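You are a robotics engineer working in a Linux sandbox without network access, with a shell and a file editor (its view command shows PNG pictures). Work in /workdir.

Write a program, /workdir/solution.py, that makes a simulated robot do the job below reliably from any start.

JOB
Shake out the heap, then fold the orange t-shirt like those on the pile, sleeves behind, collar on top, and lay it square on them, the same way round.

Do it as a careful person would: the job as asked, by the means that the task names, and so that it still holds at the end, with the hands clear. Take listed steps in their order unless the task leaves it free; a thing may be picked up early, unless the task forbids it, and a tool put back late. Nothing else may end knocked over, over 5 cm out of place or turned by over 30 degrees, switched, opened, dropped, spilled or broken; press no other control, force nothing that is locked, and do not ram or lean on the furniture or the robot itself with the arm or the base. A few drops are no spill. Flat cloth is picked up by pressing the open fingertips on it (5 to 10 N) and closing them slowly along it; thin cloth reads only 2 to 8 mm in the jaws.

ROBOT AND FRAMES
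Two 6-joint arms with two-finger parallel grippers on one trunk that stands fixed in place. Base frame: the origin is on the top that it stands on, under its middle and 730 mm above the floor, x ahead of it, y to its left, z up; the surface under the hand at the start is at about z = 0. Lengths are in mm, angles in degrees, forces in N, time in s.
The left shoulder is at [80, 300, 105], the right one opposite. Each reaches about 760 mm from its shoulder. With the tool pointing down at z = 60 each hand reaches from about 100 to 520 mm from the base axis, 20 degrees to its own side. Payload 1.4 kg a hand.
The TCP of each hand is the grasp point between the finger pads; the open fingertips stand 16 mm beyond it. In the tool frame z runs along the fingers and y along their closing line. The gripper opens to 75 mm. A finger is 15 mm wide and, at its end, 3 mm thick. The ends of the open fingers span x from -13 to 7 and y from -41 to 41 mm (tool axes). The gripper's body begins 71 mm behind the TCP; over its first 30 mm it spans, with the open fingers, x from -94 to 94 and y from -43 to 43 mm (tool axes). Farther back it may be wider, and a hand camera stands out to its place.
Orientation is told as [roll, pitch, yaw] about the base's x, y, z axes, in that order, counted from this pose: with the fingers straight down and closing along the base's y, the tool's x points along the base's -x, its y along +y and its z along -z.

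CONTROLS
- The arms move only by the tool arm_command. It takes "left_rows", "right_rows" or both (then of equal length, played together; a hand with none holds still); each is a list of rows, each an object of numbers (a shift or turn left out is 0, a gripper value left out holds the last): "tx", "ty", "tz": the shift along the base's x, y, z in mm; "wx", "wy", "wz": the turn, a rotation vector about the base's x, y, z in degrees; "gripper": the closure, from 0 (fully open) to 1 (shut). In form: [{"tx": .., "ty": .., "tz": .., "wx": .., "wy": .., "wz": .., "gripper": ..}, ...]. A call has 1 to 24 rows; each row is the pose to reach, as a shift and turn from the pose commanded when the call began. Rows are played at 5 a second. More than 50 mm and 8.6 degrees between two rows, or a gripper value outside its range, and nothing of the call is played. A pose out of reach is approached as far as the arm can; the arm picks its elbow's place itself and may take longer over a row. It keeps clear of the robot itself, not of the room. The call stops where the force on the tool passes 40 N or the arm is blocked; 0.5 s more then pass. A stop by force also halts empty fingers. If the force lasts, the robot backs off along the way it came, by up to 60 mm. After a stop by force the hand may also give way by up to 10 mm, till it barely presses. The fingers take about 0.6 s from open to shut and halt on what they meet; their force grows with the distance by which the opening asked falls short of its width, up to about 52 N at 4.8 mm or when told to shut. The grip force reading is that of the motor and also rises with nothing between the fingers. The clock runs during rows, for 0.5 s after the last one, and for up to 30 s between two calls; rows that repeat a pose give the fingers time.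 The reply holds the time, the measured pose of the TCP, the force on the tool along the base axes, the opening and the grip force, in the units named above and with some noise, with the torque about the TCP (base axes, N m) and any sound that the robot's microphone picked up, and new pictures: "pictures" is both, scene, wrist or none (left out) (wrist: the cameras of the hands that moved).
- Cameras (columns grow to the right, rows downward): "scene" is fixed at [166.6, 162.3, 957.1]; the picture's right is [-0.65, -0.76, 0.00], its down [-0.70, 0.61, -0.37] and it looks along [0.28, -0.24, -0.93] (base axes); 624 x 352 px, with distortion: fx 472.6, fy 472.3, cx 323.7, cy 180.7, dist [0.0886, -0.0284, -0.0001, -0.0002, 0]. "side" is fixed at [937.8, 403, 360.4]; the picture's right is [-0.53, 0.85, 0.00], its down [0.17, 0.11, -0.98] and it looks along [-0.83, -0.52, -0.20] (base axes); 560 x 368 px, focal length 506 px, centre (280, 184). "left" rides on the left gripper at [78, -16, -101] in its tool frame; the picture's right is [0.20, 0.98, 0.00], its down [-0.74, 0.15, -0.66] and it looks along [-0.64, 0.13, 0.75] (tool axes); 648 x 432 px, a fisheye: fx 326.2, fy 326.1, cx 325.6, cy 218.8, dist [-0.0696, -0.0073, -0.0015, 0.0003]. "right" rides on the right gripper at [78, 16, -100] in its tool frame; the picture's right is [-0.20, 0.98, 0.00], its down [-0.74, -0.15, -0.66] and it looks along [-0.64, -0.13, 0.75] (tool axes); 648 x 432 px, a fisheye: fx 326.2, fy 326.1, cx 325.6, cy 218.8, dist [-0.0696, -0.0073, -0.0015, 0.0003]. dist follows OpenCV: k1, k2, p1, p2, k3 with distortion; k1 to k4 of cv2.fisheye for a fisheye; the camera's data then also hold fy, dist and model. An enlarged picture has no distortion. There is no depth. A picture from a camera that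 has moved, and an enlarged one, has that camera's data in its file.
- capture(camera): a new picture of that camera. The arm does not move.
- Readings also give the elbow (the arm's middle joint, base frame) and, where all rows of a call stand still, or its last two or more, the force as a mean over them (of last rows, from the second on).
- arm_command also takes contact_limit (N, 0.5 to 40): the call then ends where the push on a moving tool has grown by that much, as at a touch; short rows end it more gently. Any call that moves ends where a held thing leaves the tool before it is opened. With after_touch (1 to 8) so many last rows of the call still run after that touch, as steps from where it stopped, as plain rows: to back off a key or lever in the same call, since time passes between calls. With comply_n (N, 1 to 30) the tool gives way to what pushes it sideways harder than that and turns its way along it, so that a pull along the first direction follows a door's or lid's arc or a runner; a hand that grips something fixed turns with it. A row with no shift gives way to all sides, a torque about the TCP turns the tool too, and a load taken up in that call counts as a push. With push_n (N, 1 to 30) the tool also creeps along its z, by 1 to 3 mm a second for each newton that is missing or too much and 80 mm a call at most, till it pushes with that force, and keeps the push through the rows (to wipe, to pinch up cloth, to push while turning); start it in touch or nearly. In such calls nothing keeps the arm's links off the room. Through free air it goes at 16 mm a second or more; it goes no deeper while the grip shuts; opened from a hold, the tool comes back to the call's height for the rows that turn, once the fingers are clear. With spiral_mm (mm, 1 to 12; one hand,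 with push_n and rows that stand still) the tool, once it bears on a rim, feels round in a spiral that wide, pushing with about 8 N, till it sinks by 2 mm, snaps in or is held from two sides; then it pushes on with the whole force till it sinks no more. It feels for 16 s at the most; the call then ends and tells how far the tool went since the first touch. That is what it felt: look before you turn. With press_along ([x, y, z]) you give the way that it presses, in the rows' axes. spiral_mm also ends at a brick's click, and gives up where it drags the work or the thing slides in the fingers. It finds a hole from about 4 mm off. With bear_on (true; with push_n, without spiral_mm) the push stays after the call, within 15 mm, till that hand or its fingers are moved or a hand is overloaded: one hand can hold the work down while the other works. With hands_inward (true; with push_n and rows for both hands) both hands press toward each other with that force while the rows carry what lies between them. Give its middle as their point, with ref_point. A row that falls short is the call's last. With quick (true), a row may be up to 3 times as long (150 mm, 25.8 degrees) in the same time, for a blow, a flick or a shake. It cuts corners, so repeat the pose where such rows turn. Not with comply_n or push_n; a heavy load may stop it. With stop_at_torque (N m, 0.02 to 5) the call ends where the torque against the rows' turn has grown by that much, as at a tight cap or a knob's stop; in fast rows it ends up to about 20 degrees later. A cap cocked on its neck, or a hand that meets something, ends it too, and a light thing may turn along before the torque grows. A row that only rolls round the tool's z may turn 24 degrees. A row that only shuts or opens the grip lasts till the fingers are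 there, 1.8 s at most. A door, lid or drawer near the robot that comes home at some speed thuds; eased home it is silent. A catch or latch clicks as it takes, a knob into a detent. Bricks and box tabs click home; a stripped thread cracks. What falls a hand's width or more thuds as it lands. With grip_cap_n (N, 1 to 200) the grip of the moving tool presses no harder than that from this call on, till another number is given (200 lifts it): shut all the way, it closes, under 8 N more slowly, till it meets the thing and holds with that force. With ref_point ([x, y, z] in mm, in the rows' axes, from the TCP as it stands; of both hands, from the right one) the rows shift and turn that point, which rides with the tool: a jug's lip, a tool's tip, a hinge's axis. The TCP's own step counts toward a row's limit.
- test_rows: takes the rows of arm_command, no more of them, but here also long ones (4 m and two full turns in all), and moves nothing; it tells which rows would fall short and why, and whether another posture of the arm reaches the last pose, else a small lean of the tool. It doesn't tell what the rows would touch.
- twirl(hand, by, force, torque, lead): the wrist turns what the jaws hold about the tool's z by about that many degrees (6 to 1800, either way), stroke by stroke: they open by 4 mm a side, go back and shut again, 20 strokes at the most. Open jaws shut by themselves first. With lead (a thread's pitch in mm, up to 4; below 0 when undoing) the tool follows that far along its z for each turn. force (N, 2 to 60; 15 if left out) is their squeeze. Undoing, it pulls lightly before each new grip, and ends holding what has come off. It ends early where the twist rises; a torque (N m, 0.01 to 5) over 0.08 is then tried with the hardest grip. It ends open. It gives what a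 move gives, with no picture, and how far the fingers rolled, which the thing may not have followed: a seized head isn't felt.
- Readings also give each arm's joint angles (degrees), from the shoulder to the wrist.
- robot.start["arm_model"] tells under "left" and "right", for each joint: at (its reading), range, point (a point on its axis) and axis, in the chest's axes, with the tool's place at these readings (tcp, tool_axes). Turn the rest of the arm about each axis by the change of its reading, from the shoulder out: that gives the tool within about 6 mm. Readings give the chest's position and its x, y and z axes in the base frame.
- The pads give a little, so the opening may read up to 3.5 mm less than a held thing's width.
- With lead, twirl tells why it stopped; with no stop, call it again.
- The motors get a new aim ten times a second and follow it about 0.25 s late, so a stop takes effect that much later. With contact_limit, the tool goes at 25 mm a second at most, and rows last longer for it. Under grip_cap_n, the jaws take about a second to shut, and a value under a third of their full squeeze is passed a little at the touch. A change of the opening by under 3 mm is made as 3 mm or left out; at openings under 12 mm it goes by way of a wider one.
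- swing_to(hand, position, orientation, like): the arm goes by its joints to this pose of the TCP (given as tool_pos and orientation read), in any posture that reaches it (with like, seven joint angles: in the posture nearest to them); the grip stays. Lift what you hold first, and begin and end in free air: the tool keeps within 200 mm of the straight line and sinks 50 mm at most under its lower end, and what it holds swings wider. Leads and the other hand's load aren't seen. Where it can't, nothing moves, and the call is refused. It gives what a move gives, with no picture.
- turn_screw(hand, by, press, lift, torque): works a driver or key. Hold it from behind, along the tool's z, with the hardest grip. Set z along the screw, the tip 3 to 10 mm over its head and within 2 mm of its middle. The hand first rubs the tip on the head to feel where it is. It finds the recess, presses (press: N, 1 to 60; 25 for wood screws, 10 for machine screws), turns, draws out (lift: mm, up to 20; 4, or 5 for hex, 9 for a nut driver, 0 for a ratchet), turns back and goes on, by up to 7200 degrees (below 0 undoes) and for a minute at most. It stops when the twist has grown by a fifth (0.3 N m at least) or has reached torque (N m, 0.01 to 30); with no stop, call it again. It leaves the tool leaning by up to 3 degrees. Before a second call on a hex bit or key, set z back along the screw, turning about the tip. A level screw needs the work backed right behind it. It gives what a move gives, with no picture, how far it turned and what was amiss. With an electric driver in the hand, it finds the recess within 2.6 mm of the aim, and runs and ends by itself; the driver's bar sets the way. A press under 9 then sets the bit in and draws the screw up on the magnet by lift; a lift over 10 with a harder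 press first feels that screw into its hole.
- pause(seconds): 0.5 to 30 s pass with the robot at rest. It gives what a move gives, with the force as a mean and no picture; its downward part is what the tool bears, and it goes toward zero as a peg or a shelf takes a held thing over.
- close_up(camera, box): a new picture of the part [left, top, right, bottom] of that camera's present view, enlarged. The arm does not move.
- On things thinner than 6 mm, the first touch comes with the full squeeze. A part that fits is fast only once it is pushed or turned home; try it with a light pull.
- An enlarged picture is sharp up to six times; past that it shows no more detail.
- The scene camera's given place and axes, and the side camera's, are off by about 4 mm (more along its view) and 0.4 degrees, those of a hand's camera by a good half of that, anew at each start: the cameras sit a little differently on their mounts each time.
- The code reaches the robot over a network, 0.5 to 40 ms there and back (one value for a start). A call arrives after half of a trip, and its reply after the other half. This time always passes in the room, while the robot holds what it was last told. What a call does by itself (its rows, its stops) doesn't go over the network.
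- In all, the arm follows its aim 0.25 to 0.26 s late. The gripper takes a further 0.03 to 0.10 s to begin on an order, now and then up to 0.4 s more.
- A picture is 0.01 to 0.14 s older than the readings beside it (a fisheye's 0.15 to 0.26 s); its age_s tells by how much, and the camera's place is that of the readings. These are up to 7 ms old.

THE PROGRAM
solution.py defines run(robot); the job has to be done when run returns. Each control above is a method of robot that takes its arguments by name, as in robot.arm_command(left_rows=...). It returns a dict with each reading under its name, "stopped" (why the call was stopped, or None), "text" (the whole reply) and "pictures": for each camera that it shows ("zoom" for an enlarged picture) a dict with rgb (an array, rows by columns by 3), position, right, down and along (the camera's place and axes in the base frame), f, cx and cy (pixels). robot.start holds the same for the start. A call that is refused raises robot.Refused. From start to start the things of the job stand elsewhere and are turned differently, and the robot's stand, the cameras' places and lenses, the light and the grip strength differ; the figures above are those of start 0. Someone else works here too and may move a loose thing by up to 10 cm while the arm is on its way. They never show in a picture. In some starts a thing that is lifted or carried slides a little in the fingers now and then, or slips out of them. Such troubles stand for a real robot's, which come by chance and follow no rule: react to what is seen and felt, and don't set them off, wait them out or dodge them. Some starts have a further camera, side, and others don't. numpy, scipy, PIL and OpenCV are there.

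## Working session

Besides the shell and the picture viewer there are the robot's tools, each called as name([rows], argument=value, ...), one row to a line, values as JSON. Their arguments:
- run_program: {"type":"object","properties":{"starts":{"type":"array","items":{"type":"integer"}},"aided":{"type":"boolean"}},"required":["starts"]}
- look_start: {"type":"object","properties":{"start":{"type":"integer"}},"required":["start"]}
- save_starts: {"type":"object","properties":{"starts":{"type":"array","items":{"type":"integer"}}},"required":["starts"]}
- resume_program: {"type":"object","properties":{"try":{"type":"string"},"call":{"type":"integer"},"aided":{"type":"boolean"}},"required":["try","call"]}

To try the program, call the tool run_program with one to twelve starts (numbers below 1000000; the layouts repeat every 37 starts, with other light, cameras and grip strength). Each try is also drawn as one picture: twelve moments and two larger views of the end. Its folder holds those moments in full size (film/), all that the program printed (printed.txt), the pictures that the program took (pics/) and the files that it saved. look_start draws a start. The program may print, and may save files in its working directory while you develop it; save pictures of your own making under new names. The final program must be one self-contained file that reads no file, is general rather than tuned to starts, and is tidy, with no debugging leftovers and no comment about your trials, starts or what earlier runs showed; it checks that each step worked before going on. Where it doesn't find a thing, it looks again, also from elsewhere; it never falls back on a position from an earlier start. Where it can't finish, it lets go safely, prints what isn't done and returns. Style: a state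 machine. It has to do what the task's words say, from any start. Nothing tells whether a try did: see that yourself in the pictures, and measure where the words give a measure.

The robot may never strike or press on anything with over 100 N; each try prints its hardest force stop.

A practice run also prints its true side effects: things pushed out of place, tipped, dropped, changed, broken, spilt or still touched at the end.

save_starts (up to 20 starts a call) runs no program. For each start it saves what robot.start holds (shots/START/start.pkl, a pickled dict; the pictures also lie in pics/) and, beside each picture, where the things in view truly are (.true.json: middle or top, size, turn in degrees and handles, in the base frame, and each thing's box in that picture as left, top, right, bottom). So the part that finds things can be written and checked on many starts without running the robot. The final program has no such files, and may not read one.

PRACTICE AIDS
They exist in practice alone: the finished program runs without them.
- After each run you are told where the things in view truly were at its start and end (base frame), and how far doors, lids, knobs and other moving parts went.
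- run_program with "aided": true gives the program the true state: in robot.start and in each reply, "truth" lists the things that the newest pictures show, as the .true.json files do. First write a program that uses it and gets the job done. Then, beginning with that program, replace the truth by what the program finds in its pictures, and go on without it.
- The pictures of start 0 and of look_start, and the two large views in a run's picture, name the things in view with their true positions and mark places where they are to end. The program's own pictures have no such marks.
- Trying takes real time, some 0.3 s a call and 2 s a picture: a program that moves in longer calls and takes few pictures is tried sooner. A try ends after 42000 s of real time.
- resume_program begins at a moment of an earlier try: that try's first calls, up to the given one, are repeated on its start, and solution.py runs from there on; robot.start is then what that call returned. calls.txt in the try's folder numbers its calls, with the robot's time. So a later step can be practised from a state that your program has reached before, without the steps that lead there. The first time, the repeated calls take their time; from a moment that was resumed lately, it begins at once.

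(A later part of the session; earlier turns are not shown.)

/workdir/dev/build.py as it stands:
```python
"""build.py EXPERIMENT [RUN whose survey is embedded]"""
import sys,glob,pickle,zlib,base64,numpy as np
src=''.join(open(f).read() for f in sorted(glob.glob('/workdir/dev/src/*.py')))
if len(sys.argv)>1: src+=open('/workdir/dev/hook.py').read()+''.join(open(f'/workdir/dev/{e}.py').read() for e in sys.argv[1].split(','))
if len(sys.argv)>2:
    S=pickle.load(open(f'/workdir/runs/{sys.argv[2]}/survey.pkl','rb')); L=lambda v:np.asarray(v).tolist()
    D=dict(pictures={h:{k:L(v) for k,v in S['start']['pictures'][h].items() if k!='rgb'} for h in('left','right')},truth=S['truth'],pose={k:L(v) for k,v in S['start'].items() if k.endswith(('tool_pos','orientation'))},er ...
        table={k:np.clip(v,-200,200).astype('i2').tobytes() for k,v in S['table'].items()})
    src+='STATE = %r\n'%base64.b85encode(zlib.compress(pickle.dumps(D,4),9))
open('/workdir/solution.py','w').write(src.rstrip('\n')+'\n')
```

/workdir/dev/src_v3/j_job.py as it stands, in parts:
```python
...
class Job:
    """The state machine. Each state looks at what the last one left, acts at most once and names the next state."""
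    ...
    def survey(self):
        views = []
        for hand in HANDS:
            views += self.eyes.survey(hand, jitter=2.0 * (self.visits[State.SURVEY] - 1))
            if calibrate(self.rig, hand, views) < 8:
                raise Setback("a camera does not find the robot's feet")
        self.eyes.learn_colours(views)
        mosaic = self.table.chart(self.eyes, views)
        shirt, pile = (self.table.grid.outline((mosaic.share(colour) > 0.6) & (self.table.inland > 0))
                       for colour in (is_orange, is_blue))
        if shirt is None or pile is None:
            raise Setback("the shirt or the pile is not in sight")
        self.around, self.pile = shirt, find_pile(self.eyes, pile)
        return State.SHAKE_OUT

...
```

View /workdir/start0/pics/000_scene.png

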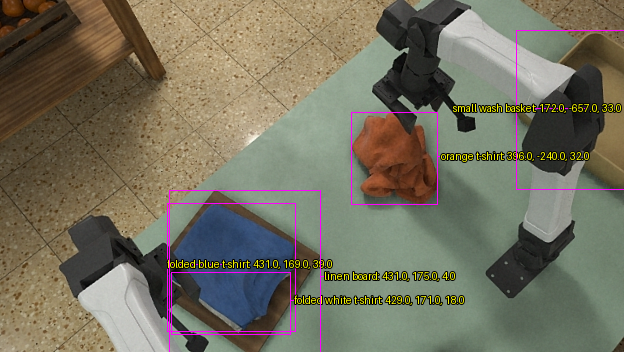

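```bash
cd /workdir && ls runs | tr '\n' ' ' && cat dev/hook.py dev/sum.py dev/rows.py dev/t9.py dev/t6.py dev/ed.py && python3 dev/sum.py 026 | cut -c1-220 | head -120
```

```text
003_start0 004_start14 004_start15 004_start31 004_start8 005_start12 005_start14 005_start15 005_start16 005_start28 005_start31 005_start36 005_start8 007_start16 007_start28 007_start31 007_start8 008_start12 008_start20 008_start25 008_start3 008_start31 008_start33 008_start4 008_start6 009_start20 009_start25 009_start3 009_start33 009_start4 009_start6 010_start0 010_start1 010_start12 010_start2 010_start20 010_start25 010_start3 010_start31 010_start33 010_start4 010_start6 010_start8 011_start31 012_start31 013_start31 014_start31 015_start31 016_start31 017_start31 018_start31 019_start0 019_start1 019_start12 019_start14 019_start2 019_start20 019_start3 019_start31 019_start33 019_start5 019_start7 019_start8 020_start31 021_start31 022_start31 023_start0 023_start1 023_start2 023_start31 024_start31 025_start31 026_start0 026_start10 026_start12 026_start16 026_start18 026_start2 026_start22 026_start28 026_start35 026_start7 026_start8 026_start9 027_start31 028_start31 029_start31 
# ======== DEV HOOKS
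import builtins, pickle, time, traceback, os
LOG = open('log.txt', 'w')
np.set_printoptions(precision=1, suppress=True, linewidth=220, legacy='1.25')
def log(*a): builtins.print(*a, file=LOG, flush=True)
def R0(x): return np.round(np.asarray(x, float)).astype(int).tolist()
class Spy:
    def __init__(s, robot):
        s.r = robot; s.start = robot.start; s.Refused = robot.Refused; s.n = 0; s.t = robot.start['time_s']; s.t0 = time.time(); s.truth = {}; s.note(robot.start)
    def note(s, r):
        for t in r.get('truth', []) or []: s.truth[t['name']] = t
    def __getattr__(s, name):
        def call(**kw):
            r = getattr(s.r, name)(**kw); s.n += 1; s.note(r)
            if name == 'arm_command':
                odd = [l for l in r['text'].split('\n') if not l.startswith(('left_', 'right_', 'chest', 'time_s')) and 'joints allow' not in l]
                log('  #%d t=%.1f (+%.1f, %d rows, real %.0f)' % (s.n, r['time_s'], r['time_s'] - s.t, len(kw.get('left_rows') or kw.get('right_rows')), time.time() - s.t0),
                    *['%s %s F%s w%.1f' % (h[0], R0(r[h + '_tool_pos']), R0(r[h + '_contact_force']), r[h + '_width']) for h in HANDS], ('STOPPED %s' % r['stopped']) if r['stopped'] else '', ('ODD %s' % odd) if odd else '')
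            s.t = r.get('time_s', s.t)
            return r
        return call
def pack(views): return [(v.hand, cv2.imencode('.jpg', v.rgb[..., ::-1], [1, 97, cv2.IMWRITE_JPEG_SAMPLING_FACTOR, cv2.IMWRITE_JPEG_SAMPLING_FACTOR_444])[1], v.joints) for v in views]
def top(im): return np.ascontiguousarray(np.swapaxes(im, 0, 1)[::-1, ::-1, ::-1]).clip(0, 255).astype('u1')
def errors_of(rig): return {h: a.errors for h, a in rig.arms.items()}
NLOOK = [0]
def save_sight(robot, eyes, sight, tag='', marks=(), lines=()):
    n = NLOOK[0]; NLOOK[0] += 1; t = robot.truth.get('orange t-shirt')
    log('LOOK', n, tag, 'call', robot.n, 'area %.0f' % sight.area, t and {k: R0(t[k]) if k != 'lies_open' else t[k] for k in ('own_corners', 'neck', 'top_z', 'lies_open') if k in t})
    pickle.dump(dict(views=pack(sight.mosaic.views), outline=sight.outline, truth=dict(robot.truth), errors=errors_of(eyes.rig), colour=eyes.table_colour, tag=tag, call=robot.n), open('look%02d.pkl' % n, 'wb'))
    im = (np.exp(sight.mosaic.tint) * [140, 168, 146] * sight.mosaic.seen[..., None]).clip(0, 255).astype('u1')
    for l in lines: cv2.polylines(im, [(sight.grid.cells(l) * 8).astype('i4')], False, (255, 255, 255), 1, 16, 3)
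    for i, m in enumerate(marks): cv2.circle(im, tuple(sight.grid.cells(m).astype(int).tolist()), 4, ((0, 0, 255), (0, 255, 0), (0, 0, 0))[min(i, 2)], -1)
    c = sight.grid.cells((sight.outline.min(0) + sight.outline.max(0)) / 2); im = top(cv2.getRectSubPix(im, (300, 300), tuple(np.round(c) + .5)))
    cv2.putText(im, tag, (3, 294), 0, 0.42, (0, 0, 0), 1, 16); cv2.imwrite('v%02d.jpg' % n, im, [1, 93])
def resumed(robot):
    import zlib, base64
    S = pickle.loads(zlib.decompress(base64.b85decode(STATE)))
    robot.start = dict(robot.start, pictures=S['pictures']); robot.truth = {**S['truth'], **robot.truth}
    rig = Rig(robot); rig.cameras = {h: Camera(dict(S['pose'], pictures=S['pictures']), h) for h in HANDS}; rig.arms = {h: Arm(h, np.array(e)) for h, e in S['errors'].items()}; eyes = Eyes(rig); eyes.table_colour = {h: np.array(c) for h, c in S['colour'].items()}
    rig.opening = {h: 0.0 if rig.width(h) < 15 else rig.width(h) for h in HANDS}
    table = Table(); table.__dict__.update({k: np.frombuffer(v, 'i2').reshape(table.grid.shape).astype(bool if k == 'bare' else float) for k, v in S['table'].items()})
    return rig, eyes, table, Hands(rig, table)
NSNAP = [0]
def snap(robot, cams=('scene', 'side')):
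    for c in cams:
        try: cv2.imwrite('p%02d_%s.jpg' % (NSNAP[0], c), robot.capture(camera=c)['pictures'][c]['rgb'][..., ::-1])
        except Exception: pass
    NSNAP[0] += 1
def att(r, i):
    k = np.nanargmin(np.abs(r.choices[i] - r.postures[i]).sum(1)); return (int(wrap(TWIST[k] - 90, 180)), int(LEAN[k]), int(ROLL[k]))
def brief(plan): return plan and [(h[0], att(r, 2), att(r, -4), round(float(r.cost), 1)) for h, r in plan.items()]
"""sum.py RUNNUMBER: one line of steps for each start"""
import sys,glob,re
for f in sorted(glob.glob(f'/workdir/runs/{sys.argv[1]}_*/log.txt'),key=lambda f:int(re.search(r'start(\d+)',f)[1])):
    o=[]; t=''
    for l in open(f):
        if l.startswith('LOOK'):
            m=re.match(r'LOOK (\d+) \d+ #\d+ (\w*)',l); o.append(m[1]+{'spread_by_tips':'t','spread_by_hem':'H','fold_sides':'s','fold_hem':'D','stack':'P','check':'C','fetch':'F'}.get(m[2],m[2][:4]))
        elif l.startswith('SETBACK'): o.append('!'+re.sub(r'a move ended early: |stopped in |; the comm.*|a hand is ','',' '.join(l.split()[2:]))[:60]+'!')
        elif l.startswith(('PACKET','OVERHANG','HALT','NOTE')): o.append('<'+l.strip().replace('far,left,near,right','')+'>')
        elif 'Error' in l: o.append(l.strip())
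        elif l.startswith('  #'): m=re.search(r't=(\d+).*real (\d+)',l); t=f't{m[1]} r{m[2]}'
    print(re.search(r'start(\d+)',f)[1]+':',*o,t)
"""rows.py RUNNUMBER COLS WIDTH STARTS...: the looks of each start in rows"""
import sys,glob,numpy as np; sys.path.insert(0,'/workdir/dev'); from mk import mont
c=int(sys.argv[2]); F=[]
for s in sys.argv[4:]:
    s,*r=s.split(':'); f=sorted(glob.glob(f'runs/{sys.argv[1]}_start{s}/v*.jpg'))[slice(*[int(x) if x else None for x in r or ['']])]; F+=f+[np.zeros((600,600,3),'u1')]*(-len(f)%c)
mont(F,c,int(sys.argv[3]))
exec(open('/workdir/dev/ld.py').read())
ims=[]
for run in sys.argv[1:]:
    S=pickle.load(open(f'runs/{run}/survey.pkl','rb')); rig=rig_of(S['start']); rig.arms={h:Arm(h,e) for h,e in S['errors'].items()}
    eyes=Eyes.__new__(Eyes); eyes.rig=rig; eyes.table_colour=S['colour']; g=Grid([[-350,-900],[750,600]],0,3.); m=Mosaic(eyes,unpack(S['views']),g,0.)
    im=(np.exp(m.tint)*[140,168,146]*m.seen[...,None]).clip(0,255).astype('u1')
    for x in range(-600,800,200):
        for y in range(-800,800,200): cv2.circle(im,tuple(R0(g.cells([x,y]))),2,(255,255,255) if x or y else (255,0,0),-1)
    H=hands_of(run); l=next(find_lanes(H.table,HEM_SPAN,FLAT_SHAPE)); b=fake_body(Frame(l.end-20*heading(l.bearing),l.bearing))
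    cv2.polylines(im,[g.cells(b.sight.outline).astype('i4')],True,(255,0,0),1)
    im=top(im); cv2.putText(im,run,(3,360),0,0.5,(255,255,255),1,16); ims.append(im)
mont(ims,4,500)
exec(open('/workdir/dev/ld.py').read())
for r in sorted(glob.glob('runs/019_*')):
    H=hands_of(r[5:]); b=truth0(int(r.split('start')[1]))['folded blue t-shirt']; pile=Frame(np.array(b['centre'][:2]),wrap(b['yaw']-90))
    l=next(find_lanes(H.table,275.,FLAT_SHAPE)); f=Frame(l.end-18*heading(l.bearing),l.bearing); B=fake_body(f); c=lambda p:p and int(cost_of(p))
    print(r[9:],R0(l.end),int(l.bearing),int(l.run),[c(plan_tuck(H,B,B.outermost(s,*k))) for s in(1,-1) for k in((42,50),(225,999))],c(plan_double(H,B)),c(plan_stack(H,fake_packet(f),pile)),'room collar',R0(H.table.grid.sample(H.table.room,f.place([[415,55],[415,-55]]))),flush=True)
def edit(p,*pairs):
    p='/workdir/dev/'+p; s=open(p).read()
    for a,b in pairs:
        assert a in s,(p,a); s=s.replace(a,b)
    open(p,'w').write(s)
def cut(p,a,b,new):
    p='/workdir/dev/'+p; s=open(p).read(); i=s.index(a); j=s.index(b,i) if b else len(s); open(p,'w').write(s[:i]+new+s[j:])
0: 0t 1t 2t 3t 4t 5H 6s 7s 8s 9s 10D <PACKET [361, -210] 17.6 [219, 179] fill 0.88> 11P <HALT time> t484 r4818
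2: 0t 1t 2t 3H 4H 5s 6s 7s 8s 9D <PACKET [358, -180] 9.7 [215, 177] fill 0.90> 10P <OVERHANG  [17, -4, -13, 9] med [14, -8, -24, -3] collar 18 2.6 False ([[-11, -55, 58], [-53, 56, 55], [6, 61, 75], [-15, -53, 69]], [-86
7: 0t 1t 2t 3t 4H 5H 6H 7t 8t 9t <HALT time> t504 r4773
8: 0t 1t 2t 3t 4t 5t 6H 7H 8H 9s <HALT time> t458 r4535
9: 0t 1t 2t 3s 4s 5s 6s 7D <PACKET [312, -66] 84.8 [204, 164] fill 0.95> 8P <OVERHANG  [4, -11, -18, -16] med [-6, -11, -25, -25] collar 2 4.5 False ([[-49, -29, 61], [-59, 41, 64], [-6, -49, 78], [19, 57, 58]], [-90, 3]
10: 0t 1t 2t 3t 4H 5H 6s 7s 8s 9s 10D <PACKET [376, -286] 13.4 [214, 172] fill 0.89> 11P <HALT time> t464 r4600
12: 0t 1t 2t 3t 4t 5t 6H 7H 8t 9t <HALT time> t488 r4747
16: 0t !out of reach! !out of reach! 1t 2t 3t 4H 5H 6t 7H 8H <HALT time> t450 r4611
18: 0t 1t 2t 3H 4H 5t 6t 7H !empty! !empty! !empty! 8H <HALT time> t451 r4796
22: 0t 1t 2t 3H 4H 5t 6H 7H 8t 9H <HALT time> t421 r4730
28: 0t 1H 2H 3s 4s 5s 6s 7t 8t 9t 10t <HALT time> t461 r4521
35: 0t 1t 2t 3H 4t 5t 6H 7H 8t <HALT time> t438 r4774
```

```bash
cd /workdir && python3 dev/rows.py 026 13 150 0 2 7 8 9 10 12 16 18 22 28 35 && cat dev/mk.py | head -30
```

```text
import sys,glob,cv2,numpy as np
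def mont(files,cols,w,out='dev/m.png',label=True):
    ims=[]
    for f in files:
        im=cv2.imread(f) if isinstance(f,str) else f
        im=cv2.resize(im,(w,int(im.shape[0]*w/im.shape[1])),interpolation=cv2.INTER_AREA)
        if isinstance(f,str) and label:
            t=f.replace('runs/','').replace('pics/','').replace('.png','').replace('.jpg','').replace('start','s')
            cv2.putText(im,t,(3,12),0,0.42,(0,0,0),3);cv2.putText(im,t,(3,12),0,0.42,(0,255,255),1)
        ims.append(im)
    rows=[]; cols=min(cols,len(ims))
    for i in range(0,len(ims),cols):
        g=ims[i:i+cols];h=max(x.shape[0] for x in g)
        g=[np.pad(x,((0,h-x.shape[0]),(0,0),(0,0))) for x in g]
        while len(g)<cols:g.append(np.zeros_like(g[0]))
        rows.append(np.hstack(g))
    cv2.imwrite(out,np.vstack(rows))
if __name__=='__main__':
    mont(sys.argv[3:],int(sys.argv[1]),int(sys.argv[2]))
```

View /workdir/dev/m.png

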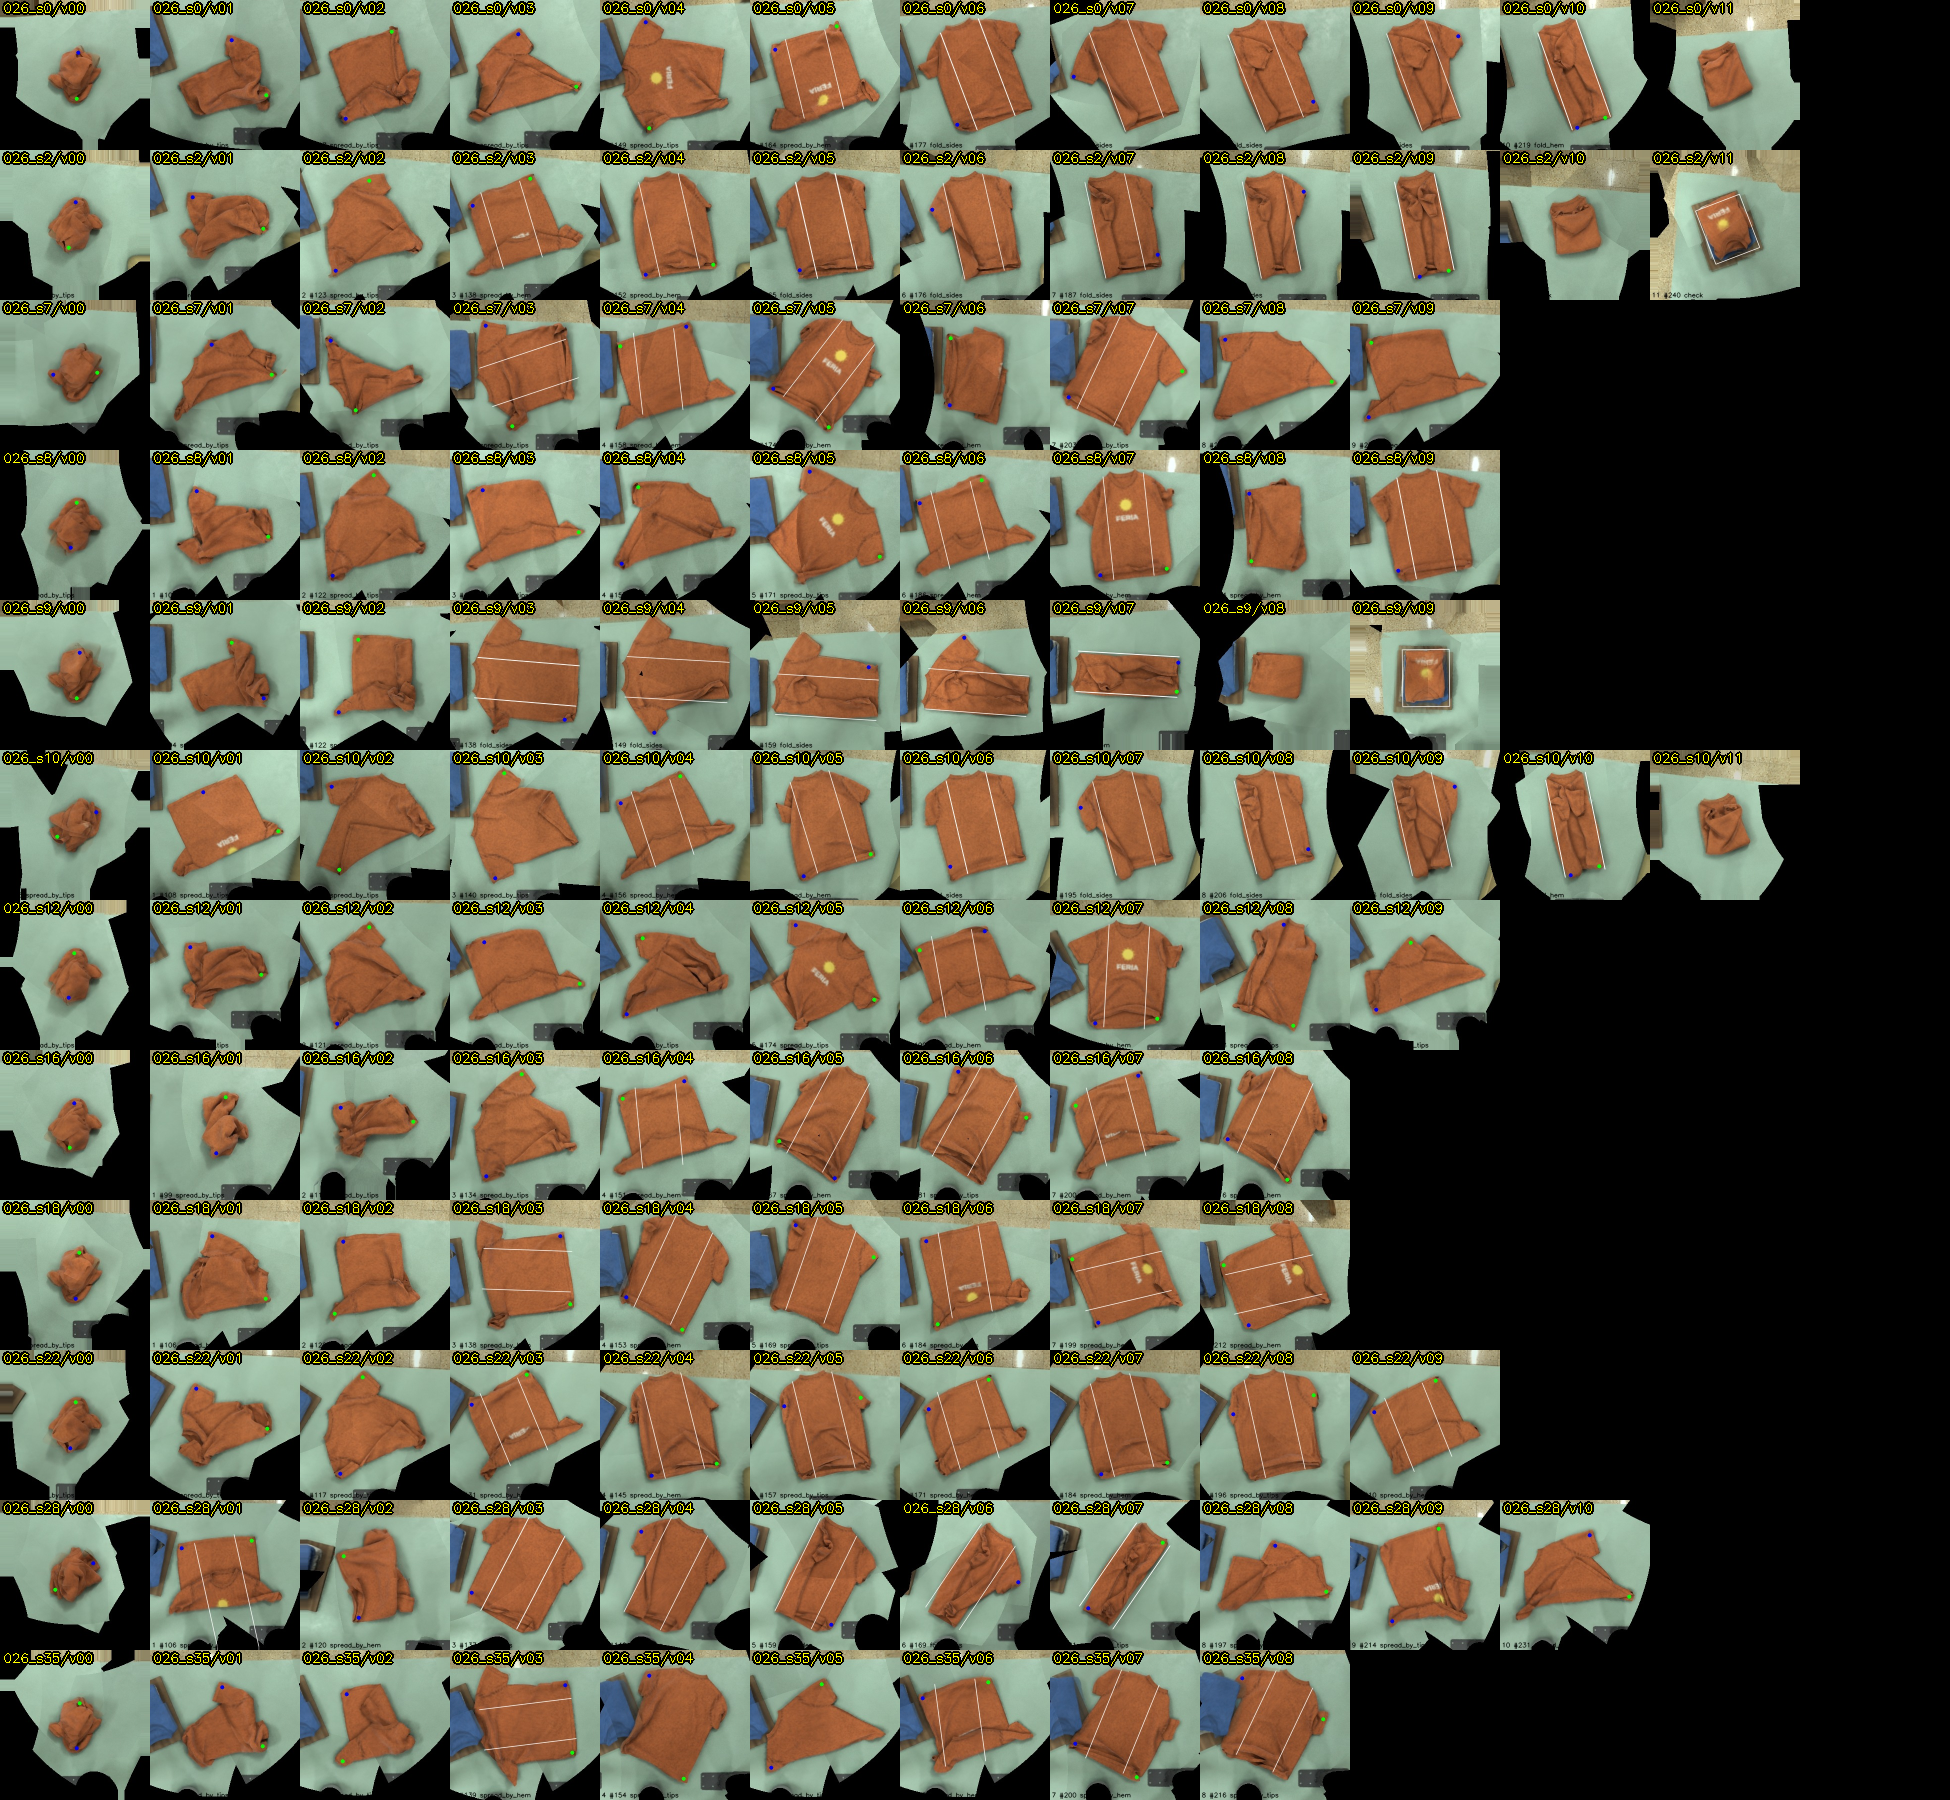

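```bash
cd /workdir && cat > dev/x0.py <<'EOF'
def main(robot): Job(robot).survey()
EOF
sed -i 's/jitter=2.0 \* (self.visits\[State.SURVEY\] - 1)/jitter=2.0 * max(self.visits[State.SURVEY] - 1, 0)/' dev/src/j_job.py; python3 dev/build.py trace,x0; sed -i 's/jitter=2.0 \* max(self.visits\[State.SURVEY\] - 1, 0)/jitter=2.0 * (self.visits[State.SURVEY] - 1)/' dev/src/j_job.py; cp -r dev/src dev/src_v4
```

```text
(no output)
```

run_program(starts=[11,13,15,17,19,21,23,24,26,27,29,30], aided=true)

```text
start 11: the program ran to its end; ended at 88 s after 80 calls; force stops 0; side effects: none; picture: runs/030_start11/film.png
truly, at the start (base frame, mm): orange t-shirt middle [298.0, -248.0, 32.0], its own corners (two of the hem, then the upper outer ends) [[313.0, -206.0, 2.0], [312.0, -269.0, 1.0], [309.0, -347.0, 1.0], [238.0, -220.0, 1.0]], the middle of its top edge [311.0, -280.0, 51.0], 19% lying open; folded blue t-shirt middle [400.0, 144.0, 39.0], turned 88.0 degrees; folded white t-shirt middle [401.0, 152.0, 18.0], turned 86.0 degrees; linen board middle [402.0, 149.0, 4.0], turned 87.0 degrees
truly, at the end (base frame, mm): orange t-shirt middle [298.0, -248.0, 32.0], its own corners (two of the hem, then the upper outer ends) [[313.0, -206.0, 2.0], [312.0, -269.0, 1.0], [309.0, -347.0, 1.0], [238.0, -220.0, 1.0]], the middle of its top edge [311.0, -280.0, 51.0], 19% lying open; folded blue t-shirt middle [400.0, 144.0, 39.0], turned 88.0 degrees; linen board middle [402.0, 149.0, 4.0], turned 87.0 degrees; small wash basket middle [14.0, -608.0, 33.0], turned 79.0 degrees

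start 13: the program ran to its end; ended at 87 s after 80 calls; force stops 0; side effects: none; picture: runs/030_start13/film.png
truly, at the start (base frame, mm): orange t-shirt middle [435.0, -253.0, 31.0], its own corners (two of the hem, then the upper outer ends) [[502.0, -254.0, 2.0], [447.0, -255.0, 2.0], [406.0, -156.0, 1.0], [487.0, -331.0, 1.0]], the middle of its top edge [333.0, -238.0, 2.0], 21% lying open; folded blue t-shirt middle [473.0, 203.0, 39.0], turned 66.0 degrees; folded white t-shirt middle [479.0, 206.0, 18.0], turned 63.0 degrees; linen board middle [476.0, 207.0, 4.0], turned 65.0 degrees; small wash basket middle [151.0, -614.0, 33.0], turned 93.0 degrees
truly, at the end (base frame, mm): orange t-shirt middle [435.0, -253.0, 31.0], its own corners (two of the hem, then the upper outer ends) [[502.0, -254.0, 2.0], [447.0, -255.0, 2.0], [406.0, -156.0, 1.0], [487.0, -331.0, 1.0]], the middle of its top edge [333.0, -238.0, 2.0], 21% lying open; folded blue t-shirt middle [473.0, 203.0, 39.0], turned 66.0 degrees; folded white t-shirt middle [479.0, 206.0, 18.0], turned 63.0 degrees; linen board middle [476.0, 207.0, 4.0], turned 65.0 degrees; small wash basket middle [151.0, -614.0, 33.0], turned 93.0 degrees

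start 15: the program ran to its end; ended at 82 s after 78 calls; force stops 0; side effects: none; picture: runs/030_start15/film.png
truly, at the start (base frame, mm): orange t-shirt middle [311.0, -211.0, 31.0], its own corners (two of the hem, then the upper outer ends) [[378.0, -215.0, 2.0], [322.0, -214.0, 2.0], [285.0, -114.0, 1.0], [360.0, -291.0, 1.0]], the middle of its top edge [209.0, -193.0, 2.0], 21% lying open; folded blue t-shirt middle [393.0, 203.0, 39.0], turned 92.0 degrees; folded white t-shirt middle [391.0, 207.0, 18.0], turned 90.0 degrees; linen board middle [394.0, 208.0, 4.0], turned 91.0 degrees
truly, at the end (base frame, mm): orange t-shirt middle [311.0, -211.0, 31.0], its own corners (two of the hem, then the upper outer ends) [[378.0, -215.0, 2.0], [322.0, -214.0, 2.0], [285.0, -114.0, 1.0], [360.0, -291.0, 1.0]], the middle of its top edge [209.0, -193.0, 2.0], 21% lying open; folded blue t-shirt middle [393.0, 203.0, 39.0], turned 92.0 degrees; folded white t-shirt middle [391.0, 207.0, 18.0], turned 90.0 degrees; linen board middle [394.0, 208.0, 4.0], turned 91.0 degrees; small wash basket middle [-10.0, -589.0, 33.0], turned 82.0 degrees

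start 17: the program ran to its end; ended at 86 s after 79 calls; force stops 0; side effects: none; picture: runs/030_start17/film.png
truly, at the start (base frame, mm): orange t-shirt middle [201.0, -147.0, 31.0], its own corners (two of the hem, then the upper outer ends) [[267.0, -138.0, 2.0], [212.0, -148.0, 2.0], [157.0, -56.0, 1.0], [264.0, -216.0, 1.0]], the middle of its top edge [97.0, -148.0, 2.0], 21% lying open; small wash basket middle [420.0, 282.0, 33.0], turned -89.0 degrees; folded blue t-shirt middle [200.0, -555.0, 39.0], turned -91.0 degrees; folded white t-shirt middle [198.0, -569.0, 18.0], turned -94.0 degrees; linen board middle [198.0, -560.0, 4.0], turned -93.0 degrees
truly, at the end (base frame, mm): orange t-shirt middle [201.0, -147.0, 31.0], its own corners (two of the hem, then the upper outer ends) [[267.0, -138.0, 2.0], [212.0, -148.0, 2.0], [157.0, -56.0, 1.0], [264.0, -216.0, 1.0]], the middle of its top edge [97.0, -148.0, 2.0], 21% lying open; folded blue t-shirt middle [200.0, -555.0, 39.0], turned -91.0 degrees; folded white t-shirt middle [198.0, -569.0, 18.0], turned -94.0 degrees; linen board middle [198.0, -560.0, 4.0], turned -93.0 degrees

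start 19: the program ran to its end; ended at 89 s after 80 calls; force stops 0; side effects: none; picture: runs/030_start19/film.png
truly, at the start (base frame, mm): orange t-shirt middle [412.0, -164.0, 31.0], its own corners (two of the hem, then the upper outer ends) [[479.0, -160.0, 2.0], [424.0, -166.0, 2.0], [375.0, -71.0, 1.0], [470.0, -238.0, 1.0]], the middle of its top edge [309.0, -158.0, 2.0], 21% lying open; folded blue t-shirt middle [460.0, 240.0, 39.0], turned 86.0 degrees; folded white t-shirt middle [462.0, 255.0, 18.0], turned 83.0 degrees; linen board middle [461.0, 245.0, 4.0], turned 85.0 degrees; small wash basket middle [143.0, -575.0, 33.0], turned 90.0 degrees
truly, at the end (base frame, mm): orange t-shirt middle [412.0, -164.0, 31.0], its own corners (two of the hem, then the upper outer ends) [[479.0, -160.0, 2.0], [424.0, -166.0, 2.0], [375.0, -71.0, 1.0], [470.0, -238.0, 1.0]], the middle of its top edge [309.0, -158.0, 2.0], 21% lying open; folded blue t-shirt middle [460.0, 240.0, 39.0], turned 86.0 degrees; folded white t-shirt middle [462.0, 255.0, 18.0], turned 83.0 degrees; linen board middle [461.0, 245.0, 4.0], turned 85.0 degrees; small wash basket middle [143.0, -575.0, 33.0], turned 90.0 degrees

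start 21: the program ran to its end; ended at 82 s after 78 calls; force stops 0; side effects: none; picture: runs/030_start21/film.png
truly, at the start (base frame, mm): orange t-shirt middle [412.0, -255.0, 32.0], its own corners (two of the hem, then the upper outer ends) [[423.0, -212.0, 2.0], [427.0, -275.0, 1.0], [431.0, -353.0, 1.0], [350.0, -232.0, 1.0]], the middle of its top edge [427.0, -286.0, 51.0], 19% lying open; folded blue t-shirt middle [442.0, 193.0, 39.0], turned 97.0 degrees; folded white t-shirt middle [440.0, 198.0, 18.0], turned 95.0 degrees; linen board middle [442.0, 198.0, 4.0], turned 96.0 degrees; small wash basket middle [178.0, -675.0, 33.0], turned 94.0 degrees
truly, at the end (base frame, mm): orange t-shirt middle [412.0, -255.0, 32.0], its own corners (two of the hem, then the upper outer ends) [[423.0, -212.0, 2.0], [427.0, -275.0, 1.0], [431.0, -353.0, 1.0], [350.0, -232.0, 1.0]], the middle of its top edge [427.0, -286.0, 51.0], 19% lying open; folded blue t-shirt middle [442.0, 193.0, 39.0], turned 97.0 degrees; folded white t-shirt middle [440.0, 198.0, 18.0], turned 95.0 degrees; linen board middle [442.0, 198.0, 4.0], turned 96.0 degrees; small wash basket middle [178.0, -675.0, 33.0], turned 94.0 degrees

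start 23: the program ran to its end; ended at 84 s after 79 calls; force stops 0; side effects: none; picture: runs/030_start23/film.png
truly, at the start (base frame, mm): orange t-shirt middle [329.0, -284.0, 32.0], its own corners (two of the hem, then the upper outer ends) [[315.0, -326.0, 2.0], [315.0, -263.0, 1.0], [317.0, -185.0, 1.0], [390.0, -311.0, 1.0]], the middle of its top edge [316.0, -252.0, 51.0], 20% lying open; folded blue t-shirt middle [387.0, 140.0, 39.0], turned 99.0 degrees; folded white t-shirt middle [385.0, 142.0, 18.0], turned 96.0 degrees; linen board middle [387.0, 145.0, 4.0], turned 97.0 degrees
truly, at the end (base frame, mm): orange t-shirt middle [329.0, -284.0, 32.0], its own corners (two of the hem, then the upper outer ends) [[315.0, -326.0, 2.0], [315.0, -263.0, 1.0], [317.0, -185.0, 1.0], [390.0, -311.0, 1.0]], the middle of its top edge [316.0, -252.0, 51.0], 20% lying open; folded blue t-shirt middle [387.0, 140.0, 39.0], turned 99.0 degrees; folded white t-shirt middle [385.0, 142.0, 18.0], turned 96.0 degrees; linen board middle [387.0, 145.0, 4.0], turned 97.0 degrees; small wash basket middle [95.0, -675.0, 33.0], turned 82.0 degrees

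start 24: the program ran to its end; ended at 87 s after 80 calls; force stops 0; side effects: none; picture: runs/030_start24/film.png
truly, at the start (base frame, mm): orange t-shirt middle [389.0, -177.0, 31.0], its own corners (two of the hem, then the upper outer ends) [[456.0, -179.0, 2.0], [400.0, -180.0, 2.0], [360.0, -80.0, 1.0], [440.0, -256.0, 1.0]], the middle of its top edge [287.0, -161.0, 2.0], 21% lying open; folded blue t-shirt middle [461.0, 231.0, 39.0], turned 102.0 degrees; folded white t-shirt middle [459.0, 233.0, 18.0], turned 99.0 degrees; linen board middle [462.0, 236.0, 4.0], turned 101.0 degrees; small wash basket middle [70.0, -555.0, 33.0], turned 87.0 degrees
truly, at the end (base frame, mm): orange t-shirt middle [389.0, -177.0, 31.0], its own corners (two of the hem, then the upper outer ends) [[456.0, -179.0, 2.0], [400.0, -180.0, 2.0], [360.0, -80.0, 1.0], [440.0, -256.0, 1.0]], the middle of its top edge [287.0, -161.0, 2.0], 21% lying open; folded blue t-shirt middle [461.0, 231.0, 39.0], turned 102.0 degrees; folded white t-shirt middle [459.0, 233.0, 18.0], turned 99.0 degrees; linen board middle [462.0, 236.0, 4.0], turned 101.0 degrees; small wash basket middle [70.0, -555.0, 33.0], turned 87.0 degrees

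start 26: the program ran to its end; ended at 89 s after 80 calls; force stops 0; side effects: none; picture: runs/030_start26/film.png
truly, at the start (base frame, mm): orange t-shirt middle [310.0, -177.0, 31.0], its own corners (two of the hem, then the upper outer ends) [[243.0, -183.0, 2.0], [299.0, -176.0, 2.0], [350.0, -270.0, 1.0], [251.0, -105.0, 1.0]], the middle of its top edge [414.0, -181.0, 2.0], 21% lying open; folded blue t-shirt middle [388.0, 196.0, 39.0], turned 96.0 degrees; folded white t-shirt middle [388.0, 203.0, 18.0], turned 94.0 degrees; linen board middle [389.0, 201.0, 4.0], turned 95.0 degrees; cross divider middle [370.0, -41.0, -159.0], turned 94.0 degrees; small wash basket middle [114.0, -587.0, 33.0], turned 94.0 degrees
truly, at the end (base frame, mm): orange t-shirt middle [310.0, -177.0, 31.0], its own corners (two of the hem, then the upper outer ends) [[243.0, -183.0, 2.0], [299.0, -176.0, 2.0], [350.0, -270.0, 1.0], [251.0, -105.0, 1.0]], the middle of its top edge [414.0, -181.0, 2.0], 21% lying open; folded blue t-shirt middle [388.0, 196.0, 39.0], turned 96.0 degrees; folded white t-shirt middle [388.0, 203.0, 18.0], turned 94.0 degrees; small wash basket middle [114.0, -587.0, 33.0], turned 94.0 degrees; linen board middle [389.0, 201.0, 4.0], turned 95.0 degrees

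start 27: the program ran to its end; ended at 87 s after 80 calls; force stops 0; side effects: none; picture: runs/030_start27/film.png
truly, at the start (base frame, mm): orange t-shirt middle [367.0, -192.0, 31.0], its own corners (two of the hem, then the upper outer ends) [[434.0, -186.0, 2.0], [379.0, -193.0, 2.0], [328.0, -99.0, 1.0], [426.0, -265.0, 1.0]], the middle of its top edge [264.0, -187.0, 2.0], 21% lying open; folded blue t-shirt middle [391.0, 245.0, 39.0], turned 75.0 degrees; folded white t-shirt middle [396.0, 251.0, 18.0], turned 72.0 degrees; linen board middle [393.0, 249.0, 4.0], turned 73.0 degrees; small wash basket middle [107.0, -565.0, 33.0], turned 107.0 degrees
truly, at the end (base frame, mm): orange t-shirt middle [367.0, -192.0, 31.0], its own corners (two of the hem, then the upper outer ends) [[434.0, -186.0, 2.0], [379.0, -193.0, 2.0], [328.0, -99.0, 1.0], [426.0, -265.0, 1.0]], the middle of its top edge [264.0, -187.0, 2.0], 21% lying open; folded blue t-shirt middle [391.0, 245.0, 39.0], turned 75.0 degrees; folded white t-shirt middle [396.0, 251.0, 18.0], turned 72.0 degrees; linen board middle [393.0, 249.0, 4.0], turned 73.0 degrees; small wash basket middle [107.0, -565.0, 33.0], turned 107.0 degrees

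start 29: the program ran to its end; ended at 87 s after 80 calls; force stops 0; side effects: none; picture: runs/030_start29/film.png
truly, at the start (base frame, mm): orange t-shirt middle [394.0, -160.0, 32.0], its own corners (two of the hem, then the upper outer ends) [[406.0, -117.0, 2.0], [409.0, -180.0, 1.0], [412.0, -258.0, 1.0], [332.0, -136.0, 1.0]], the middle of its top edge [409.0, -191.0, 51.0], 19% lying open; folded blue t-shirt middle [454.0, 267.0, 39.0], turned 83.0 degrees; folded white t-shirt middle [456.0, 282.0, 18.0], turned 81.0 degrees; linen board middle [456.0, 272.0, 4.0], turned 82.0 degrees; small wash basket middle [113.0, -562.0, 33.0], turned 82.0 degrees; mould divider board middle [341.0, 24.0, -189.0], turned 91.0 degrees
truly, at the end (base frame, mm): orange t-shirt middle [394.0, -160.0, 32.0], its own corners (two of the hem, then the upper outer ends) [[406.0, -117.0, 2.0], [409.0, -180.0, 1.0], [412.0, -258.0, 1.0], [332.0, -136.0, 1.0]], the middle of its top edge [409.0, -191.0, 51.0], 19% lying open; folded blue t-shirt middle [454.0, 267.0, 39.0], turned 83.0 degrees; folded white t-shirt middle [456.0, 282.0, 18.0], turned 81.0 degrees; linen board middle [456.0, 272.0, 4.0], turned 82.0 degrees; small wash basket middle [113.0, -562.0, 33.0], turned 82.0 degrees

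start 30: the program ran to its end; ended at 83 s after 78 calls; force stops 0; side effects: none; picture: runs/030_start30/film.png
truly, at the start (base frame, mm): orange t-shirt middle [202.0, 360.0, 32.0], its own corners (two of the hem, then the upper outer ends) [[161.0, 342.0, 2.0], [207.0, 384.0, 1.0], [266.0, 436.0, 1.0], [222.0, 297.0, 1.0]], the middle of its top edge [216.0, 392.0, 51.0], 19% lying open; small wash basket middle [621.0, 464.0, 33.0], turned -152.0 degrees
truly, at the end (base frame, mm): orange t-shirt middle [202.0, 360.0, 32.0], its own corners (two of the hem, then the upper outer ends) [[161.0, 342.0, 2.0], [207.0, 384.0, 1.0], [266.0, 436.0, 1.0], [222.0, 297.0, 1.0]], the middle of its top edge [216.0, 392.0, 51.0], 19% lying open; folded blue t-shirt middle [-169.0, 159.0, 39.0], turned -132.0 degrees; folded white t-shirt middle [-171.0, 154.0, 18.0], turned -135.0 degrees; linen board middle [-173.0, 156.0, 4.0], turned -134.0 degrees
```

run_program(starts=[32,34,36,41,62,43], aided=true)

```text
start 32: the program ran to its end; ended at 83 s after 78 calls; force stops 0; side effects: none; picture: runs/031_start32/film.png
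truly, at the start (base frame, mm): orange t-shirt middle [226.0, 146.0, 32.0], its own corners (two of the hem, then the upper outer ends) [[251.0, 109.0, 2.0], [201.0, 147.0, 1.0], [140.0, 196.0, 1.0], [284.0, 177.0, 1.0]], the middle of its top edge [192.0, 154.0, 51.0], 20% lying open; small wash basket middle [344.0, -269.0, 33.0], turned 146.0 degrees
truly, at the end (base frame, mm): orange t-shirt middle [226.0, 146.0, 32.0], its own corners (two of the hem, then the upper outer ends) [[251.0, 109.0, 2.0], [201.0, 147.0, 1.0], [140.0, 196.0, 1.0], [284.0, 177.0, 1.0]], the middle of its top edge [192.0, 154.0, 51.0], 20% lying open; folded blue t-shirt middle [-63.0, 477.0, 39.0], turned 147.0 degrees; folded white t-shirt middle [-68.0, 478.0, 18.0], turned 145.0 degrees; linen board middle [-67.0, 480.0, 4.0], turned 146.0 degrees; small wash basket middle [344.0, -269.0, 33.0], turned 146.0 degrees

start 34: the program ran to its end; ended at 87 s after 80 calls; force stops 0; side effects: none; picture: runs/031_start34/film.png
truly, at the start (base frame, mm): orange t-shirt middle [376.0, -196.0, 32.0], its own corners (two of the hem, then the upper outer ends) [[359.0, -237.0, 2.0], [363.0, -175.0, 1.0], [368.0, -97.0, 1.0], [435.0, -226.0, 1.0]], the middle of its top edge [364.0, -163.0, 51.0], 20% lying open; folded blue t-shirt middle [476.0, 175.0, 39.0], turned 76.0 degrees; folded white t-shirt middle [480.0, 188.0, 18.0], turned 74.0 degrees; linen board middle [478.0, 180.0, 4.0], turned 75.0 degrees; small wash basket middle [134.0, -557.0, 33.0], turned 98.0 degrees
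truly, at the end (base frame, mm): orange t-shirt middle [376.0, -196.0, 32.0], its own corners (two of the hem, then the upper outer ends) [[359.0, -237.0, 2.0], [363.0, -175.0, 1.0], [368.0, -97.0, 1.0], [435.0, -226.0, 1.0]], the middle of its top edge [364.0, -163.0, 51.0], 20% lying open; folded blue t-shirt middle [476.0, 175.0, 39.0], turned 76.0 degrees; folded white t-shirt middle [480.0, 188.0, 18.0], turned 74.0 degrees; small wash basket middle [134.0, -557.0, 33.0], turned 98.0 degrees; linen board middle [478.0, 180.0, 4.0], turned 75.0 degrees

start 36: the program ran to its end; ended at 85 s after 79 calls; force stops 0; side effects: none; picture: runs/031_start36/film.png
truly, at the start (base frame, mm): orange t-shirt middle [403.0, -211.0, 31.0], its own corners (two of the hem, then the upper outer ends) [[337.0, -219.0, 2.0], [391.0, -210.0, 2.0], [446.0, -302.0, 1.0], [341.0, -141.0, 1.0]], the middle of its top edge [507.0, -211.0, 2.0], 21% lying open; folded blue t-shirt middle [456.0, 201.0, 39.0], turned 92.0 degrees; folded white t-shirt middle [457.0, 214.0, 18.0], turned 90.0 degrees; linen board middle [457.0, 206.0, 4.0], turned 91.0 degrees; small wash basket middle [164.0, -628.0, 33.0], turned 101.0 degrees
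truly, at the end (base frame, mm): orange t-shirt middle [403.0, -211.0, 31.0], its own corners (two of the hem, then the upper outer ends) [[337.0, -219.0, 2.0], [391.0, -210.0, 2.0], [446.0, -302.0, 1.0], [341.0, -141.0, 1.0]], the middle of its top edge [507.0, -211.0, 2.0], 21% lying open; folded blue t-shirt middle [456.0, 201.0, 39.0], turned 92.0 degrees; folded white t-shirt middle [457.0, 214.0, 18.0], turned 90.0 degrees; linen board middle [457.0, 206.0, 4.0], turned 91.0 degrees; small wash basket middle [164.0, -628.0, 33.0], turned 101.0 degrees

start 41: the program ran to its end; ended at 78 s after 74 calls; force stops 0; side effects: none; picture: runs/031_start41/film.png
truly, at the start (base frame, mm): orange t-shirt middle [255.0, 156.0, 32.0], its own corners (two of the hem, then the upper outer ends) [[212.0, 168.0, 2.0], [274.0, 172.0, 1.0], [353.0, 175.0, 1.0], [231.0, 95.0, 1.0]], the middle of its top edge [286.0, 172.0, 51.0], 19% lying open; small wash basket middle [625.0, -77.0, 33.0], turned 165.0 degrees
truly, at the end (base frame, mm): orange t-shirt middle [255.0, 156.0, 32.0], its own corners (two of the hem, then the upper outer ends) [[212.0, 168.0, 2.0], [274.0, 172.0, 1.0], [353.0, 175.0, 1.0], [231.0, 95.0, 1.0]], the middle of its top edge [286.0, 172.0, 51.0], 19% lying open; folded blue t-shirt middle [-118.0, 259.0, 39.0], turned -178.0 degrees; folded white t-shirt middle [-126.0, 260.0, 18.0], turned 179.0 degrees; linen board middle [-123.0, 260.0, 4.0], turned -179.0 degrees

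start 62: the program ran to its end; ended at 72 s after 71 calls; force stops 0; side effects: none; picture: runs/031_start62/film.png
truly, at the start (base frame, mm): orange t-shirt middle [205.0, 390.0, 32.0], its own corners (two of the hem, then the upper outer ends) [[163.0, 374.0, 2.0], [211.0, 414.0, 1.0], [272.0, 464.0, 1.0], [223.0, 327.0, 1.0]], the middle of its top edge [220.0, 422.0, 51.0], 19% lying open; small wash basket middle [635.0, 477.0, 33.0], turned -143.0 degrees
truly, at the end (base frame, mm): orange t-shirt middle [205.0, 390.0, 32.0], its own corners (two of the hem, then the upper outer ends) [[163.0, 374.0, 2.0], [211.0, 414.0, 1.0], [272.0, 464.0, 1.0], [223.0, 327.0, 1.0]], the middle of its top edge [220.0, 422.0, 51.0], 19% lying open

start 43: the program ran to its end; ended at 81 s after 78 calls; force stops 0; side effects: none; picture: runs/031_start43/film.png
truly, at the start (base frame, mm): orange t-shirt middle [189.0, -123.0, 31.0], its own corners (two of the hem, then the upper outer ends) [[122.0, -125.0, 2.0], [177.0, -120.0, 2.0], [223.0, -217.0, 1.0], [133.0, -47.0, 1.0]], the middle of its top edge [292.0, -132.0, 2.0], 21% lying open; small wash basket middle [439.0, 245.0, 33.0], turned -86.0 degrees; folded blue t-shirt middle [125.0, -533.0, 39.0], turned -98.0 degrees; folded white t-shirt middle [122.0, -546.0, 18.0], turned -101.0 degrees; linen board middle [123.0, -537.0, 4.0], turned -99.0 degrees
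truly, at the end (base frame, mm): orange t-shirt middle [189.0, -123.0, 31.0], its own corners (two of the hem, then the upper outer ends) [[122.0, -125.0, 2.0], [177.0, -120.0, 2.0], [223.0, -217.0, 1.0], [133.0, -47.0, 1.0]], the middle of its top edge [292.0, -132.0, 2.0], 21% lying open; folded blue t-shirt middle [125.0, -533.0, 39.0], turned -98.0 degrees; folded white t-shirt middle [122.0, -546.0, 18.0], turned -101.0 degrees; linen board middle [123.0, -537.0, 4.0], turned -99.0 degrees
```

```bash
cd /workdir; grep -H "^PILE\|Error\|SETBACK" runs/03[01]_*/log.txt | cut -c1-150; python3 dev/t9.py 010_start4 031_start32 010_start25 030_start30 010_start6 030_start17 031_start34 031_start36 030_start11 030_start23 026_start35 026_start18
```

```text
runs/030_start11/log.txt:PILE [401, 145] 0.7 ('truth at', [-1, -1], -2.7)
runs/030_start13/log.txt:PILE [474, 202] -22.0 ('truth at', [-1, 0], -2.0)
runs/030_start15/log.txt:PILE [393, 202] 3.4 ('truth at', [0, 1], -1.4)
runs/030_start17/log.txt:PILE [196, -554] 178.5 ('truth at', [-4, 0], 0.5)
runs/030_start19/log.txt:PILE [462, 240] -2.4 ('truth at', [-2, 0], -1.6)
runs/030_start21/log.txt:PILE [442, 193] 8.7 ('truth at', [0, 0], -1.7)
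runs/030_start23/log.txt:PILE [388, 142] 9.9 ('truth at', [-1, -1], -0.9)
runs/030_start24/log.txt:PILE [463, 232] 13.9 ('truth at', [-2, 0], -1.9)
runs/030_start26/log.txt:PILE [389, 195] 7.4 ('truth at', [-1, 1], -1.4)
runs/030_start27/log.txt:PILE [393, 245] -14.2 ('truth at', [-2, 0], -0.8)
runs/030_start29/log.txt:PILE [454, 268] -5.3 ('truth at', [0, -1], -1.7)
runs/030_start30/log.txt:PILE [-172, 157] 139.5 ('truth at', [-1, -4], -1.5)
runs/031_start32/log.txt:PILE [-64, 479] 58.9 ('truth at', [-2, -2], -1.9)
runs/031_start34/log.txt:PILE [477, 175] -12.3 ('truth at', [-1, 0], -1.7)
runs/031_start36/log.txt:PILE [453, 202] 2.5 ('truth at', [3, -1], -0.5)
runs/031_start41/log.txt:SETBACK survey the arms find no free way
runs/031_start43/log.txt:PILE [122, -527] 172.7 ('truth at', [-4, 5], -0.7)
runs/031_start62/log.txt:SETBACK survey the arms find no free way
```

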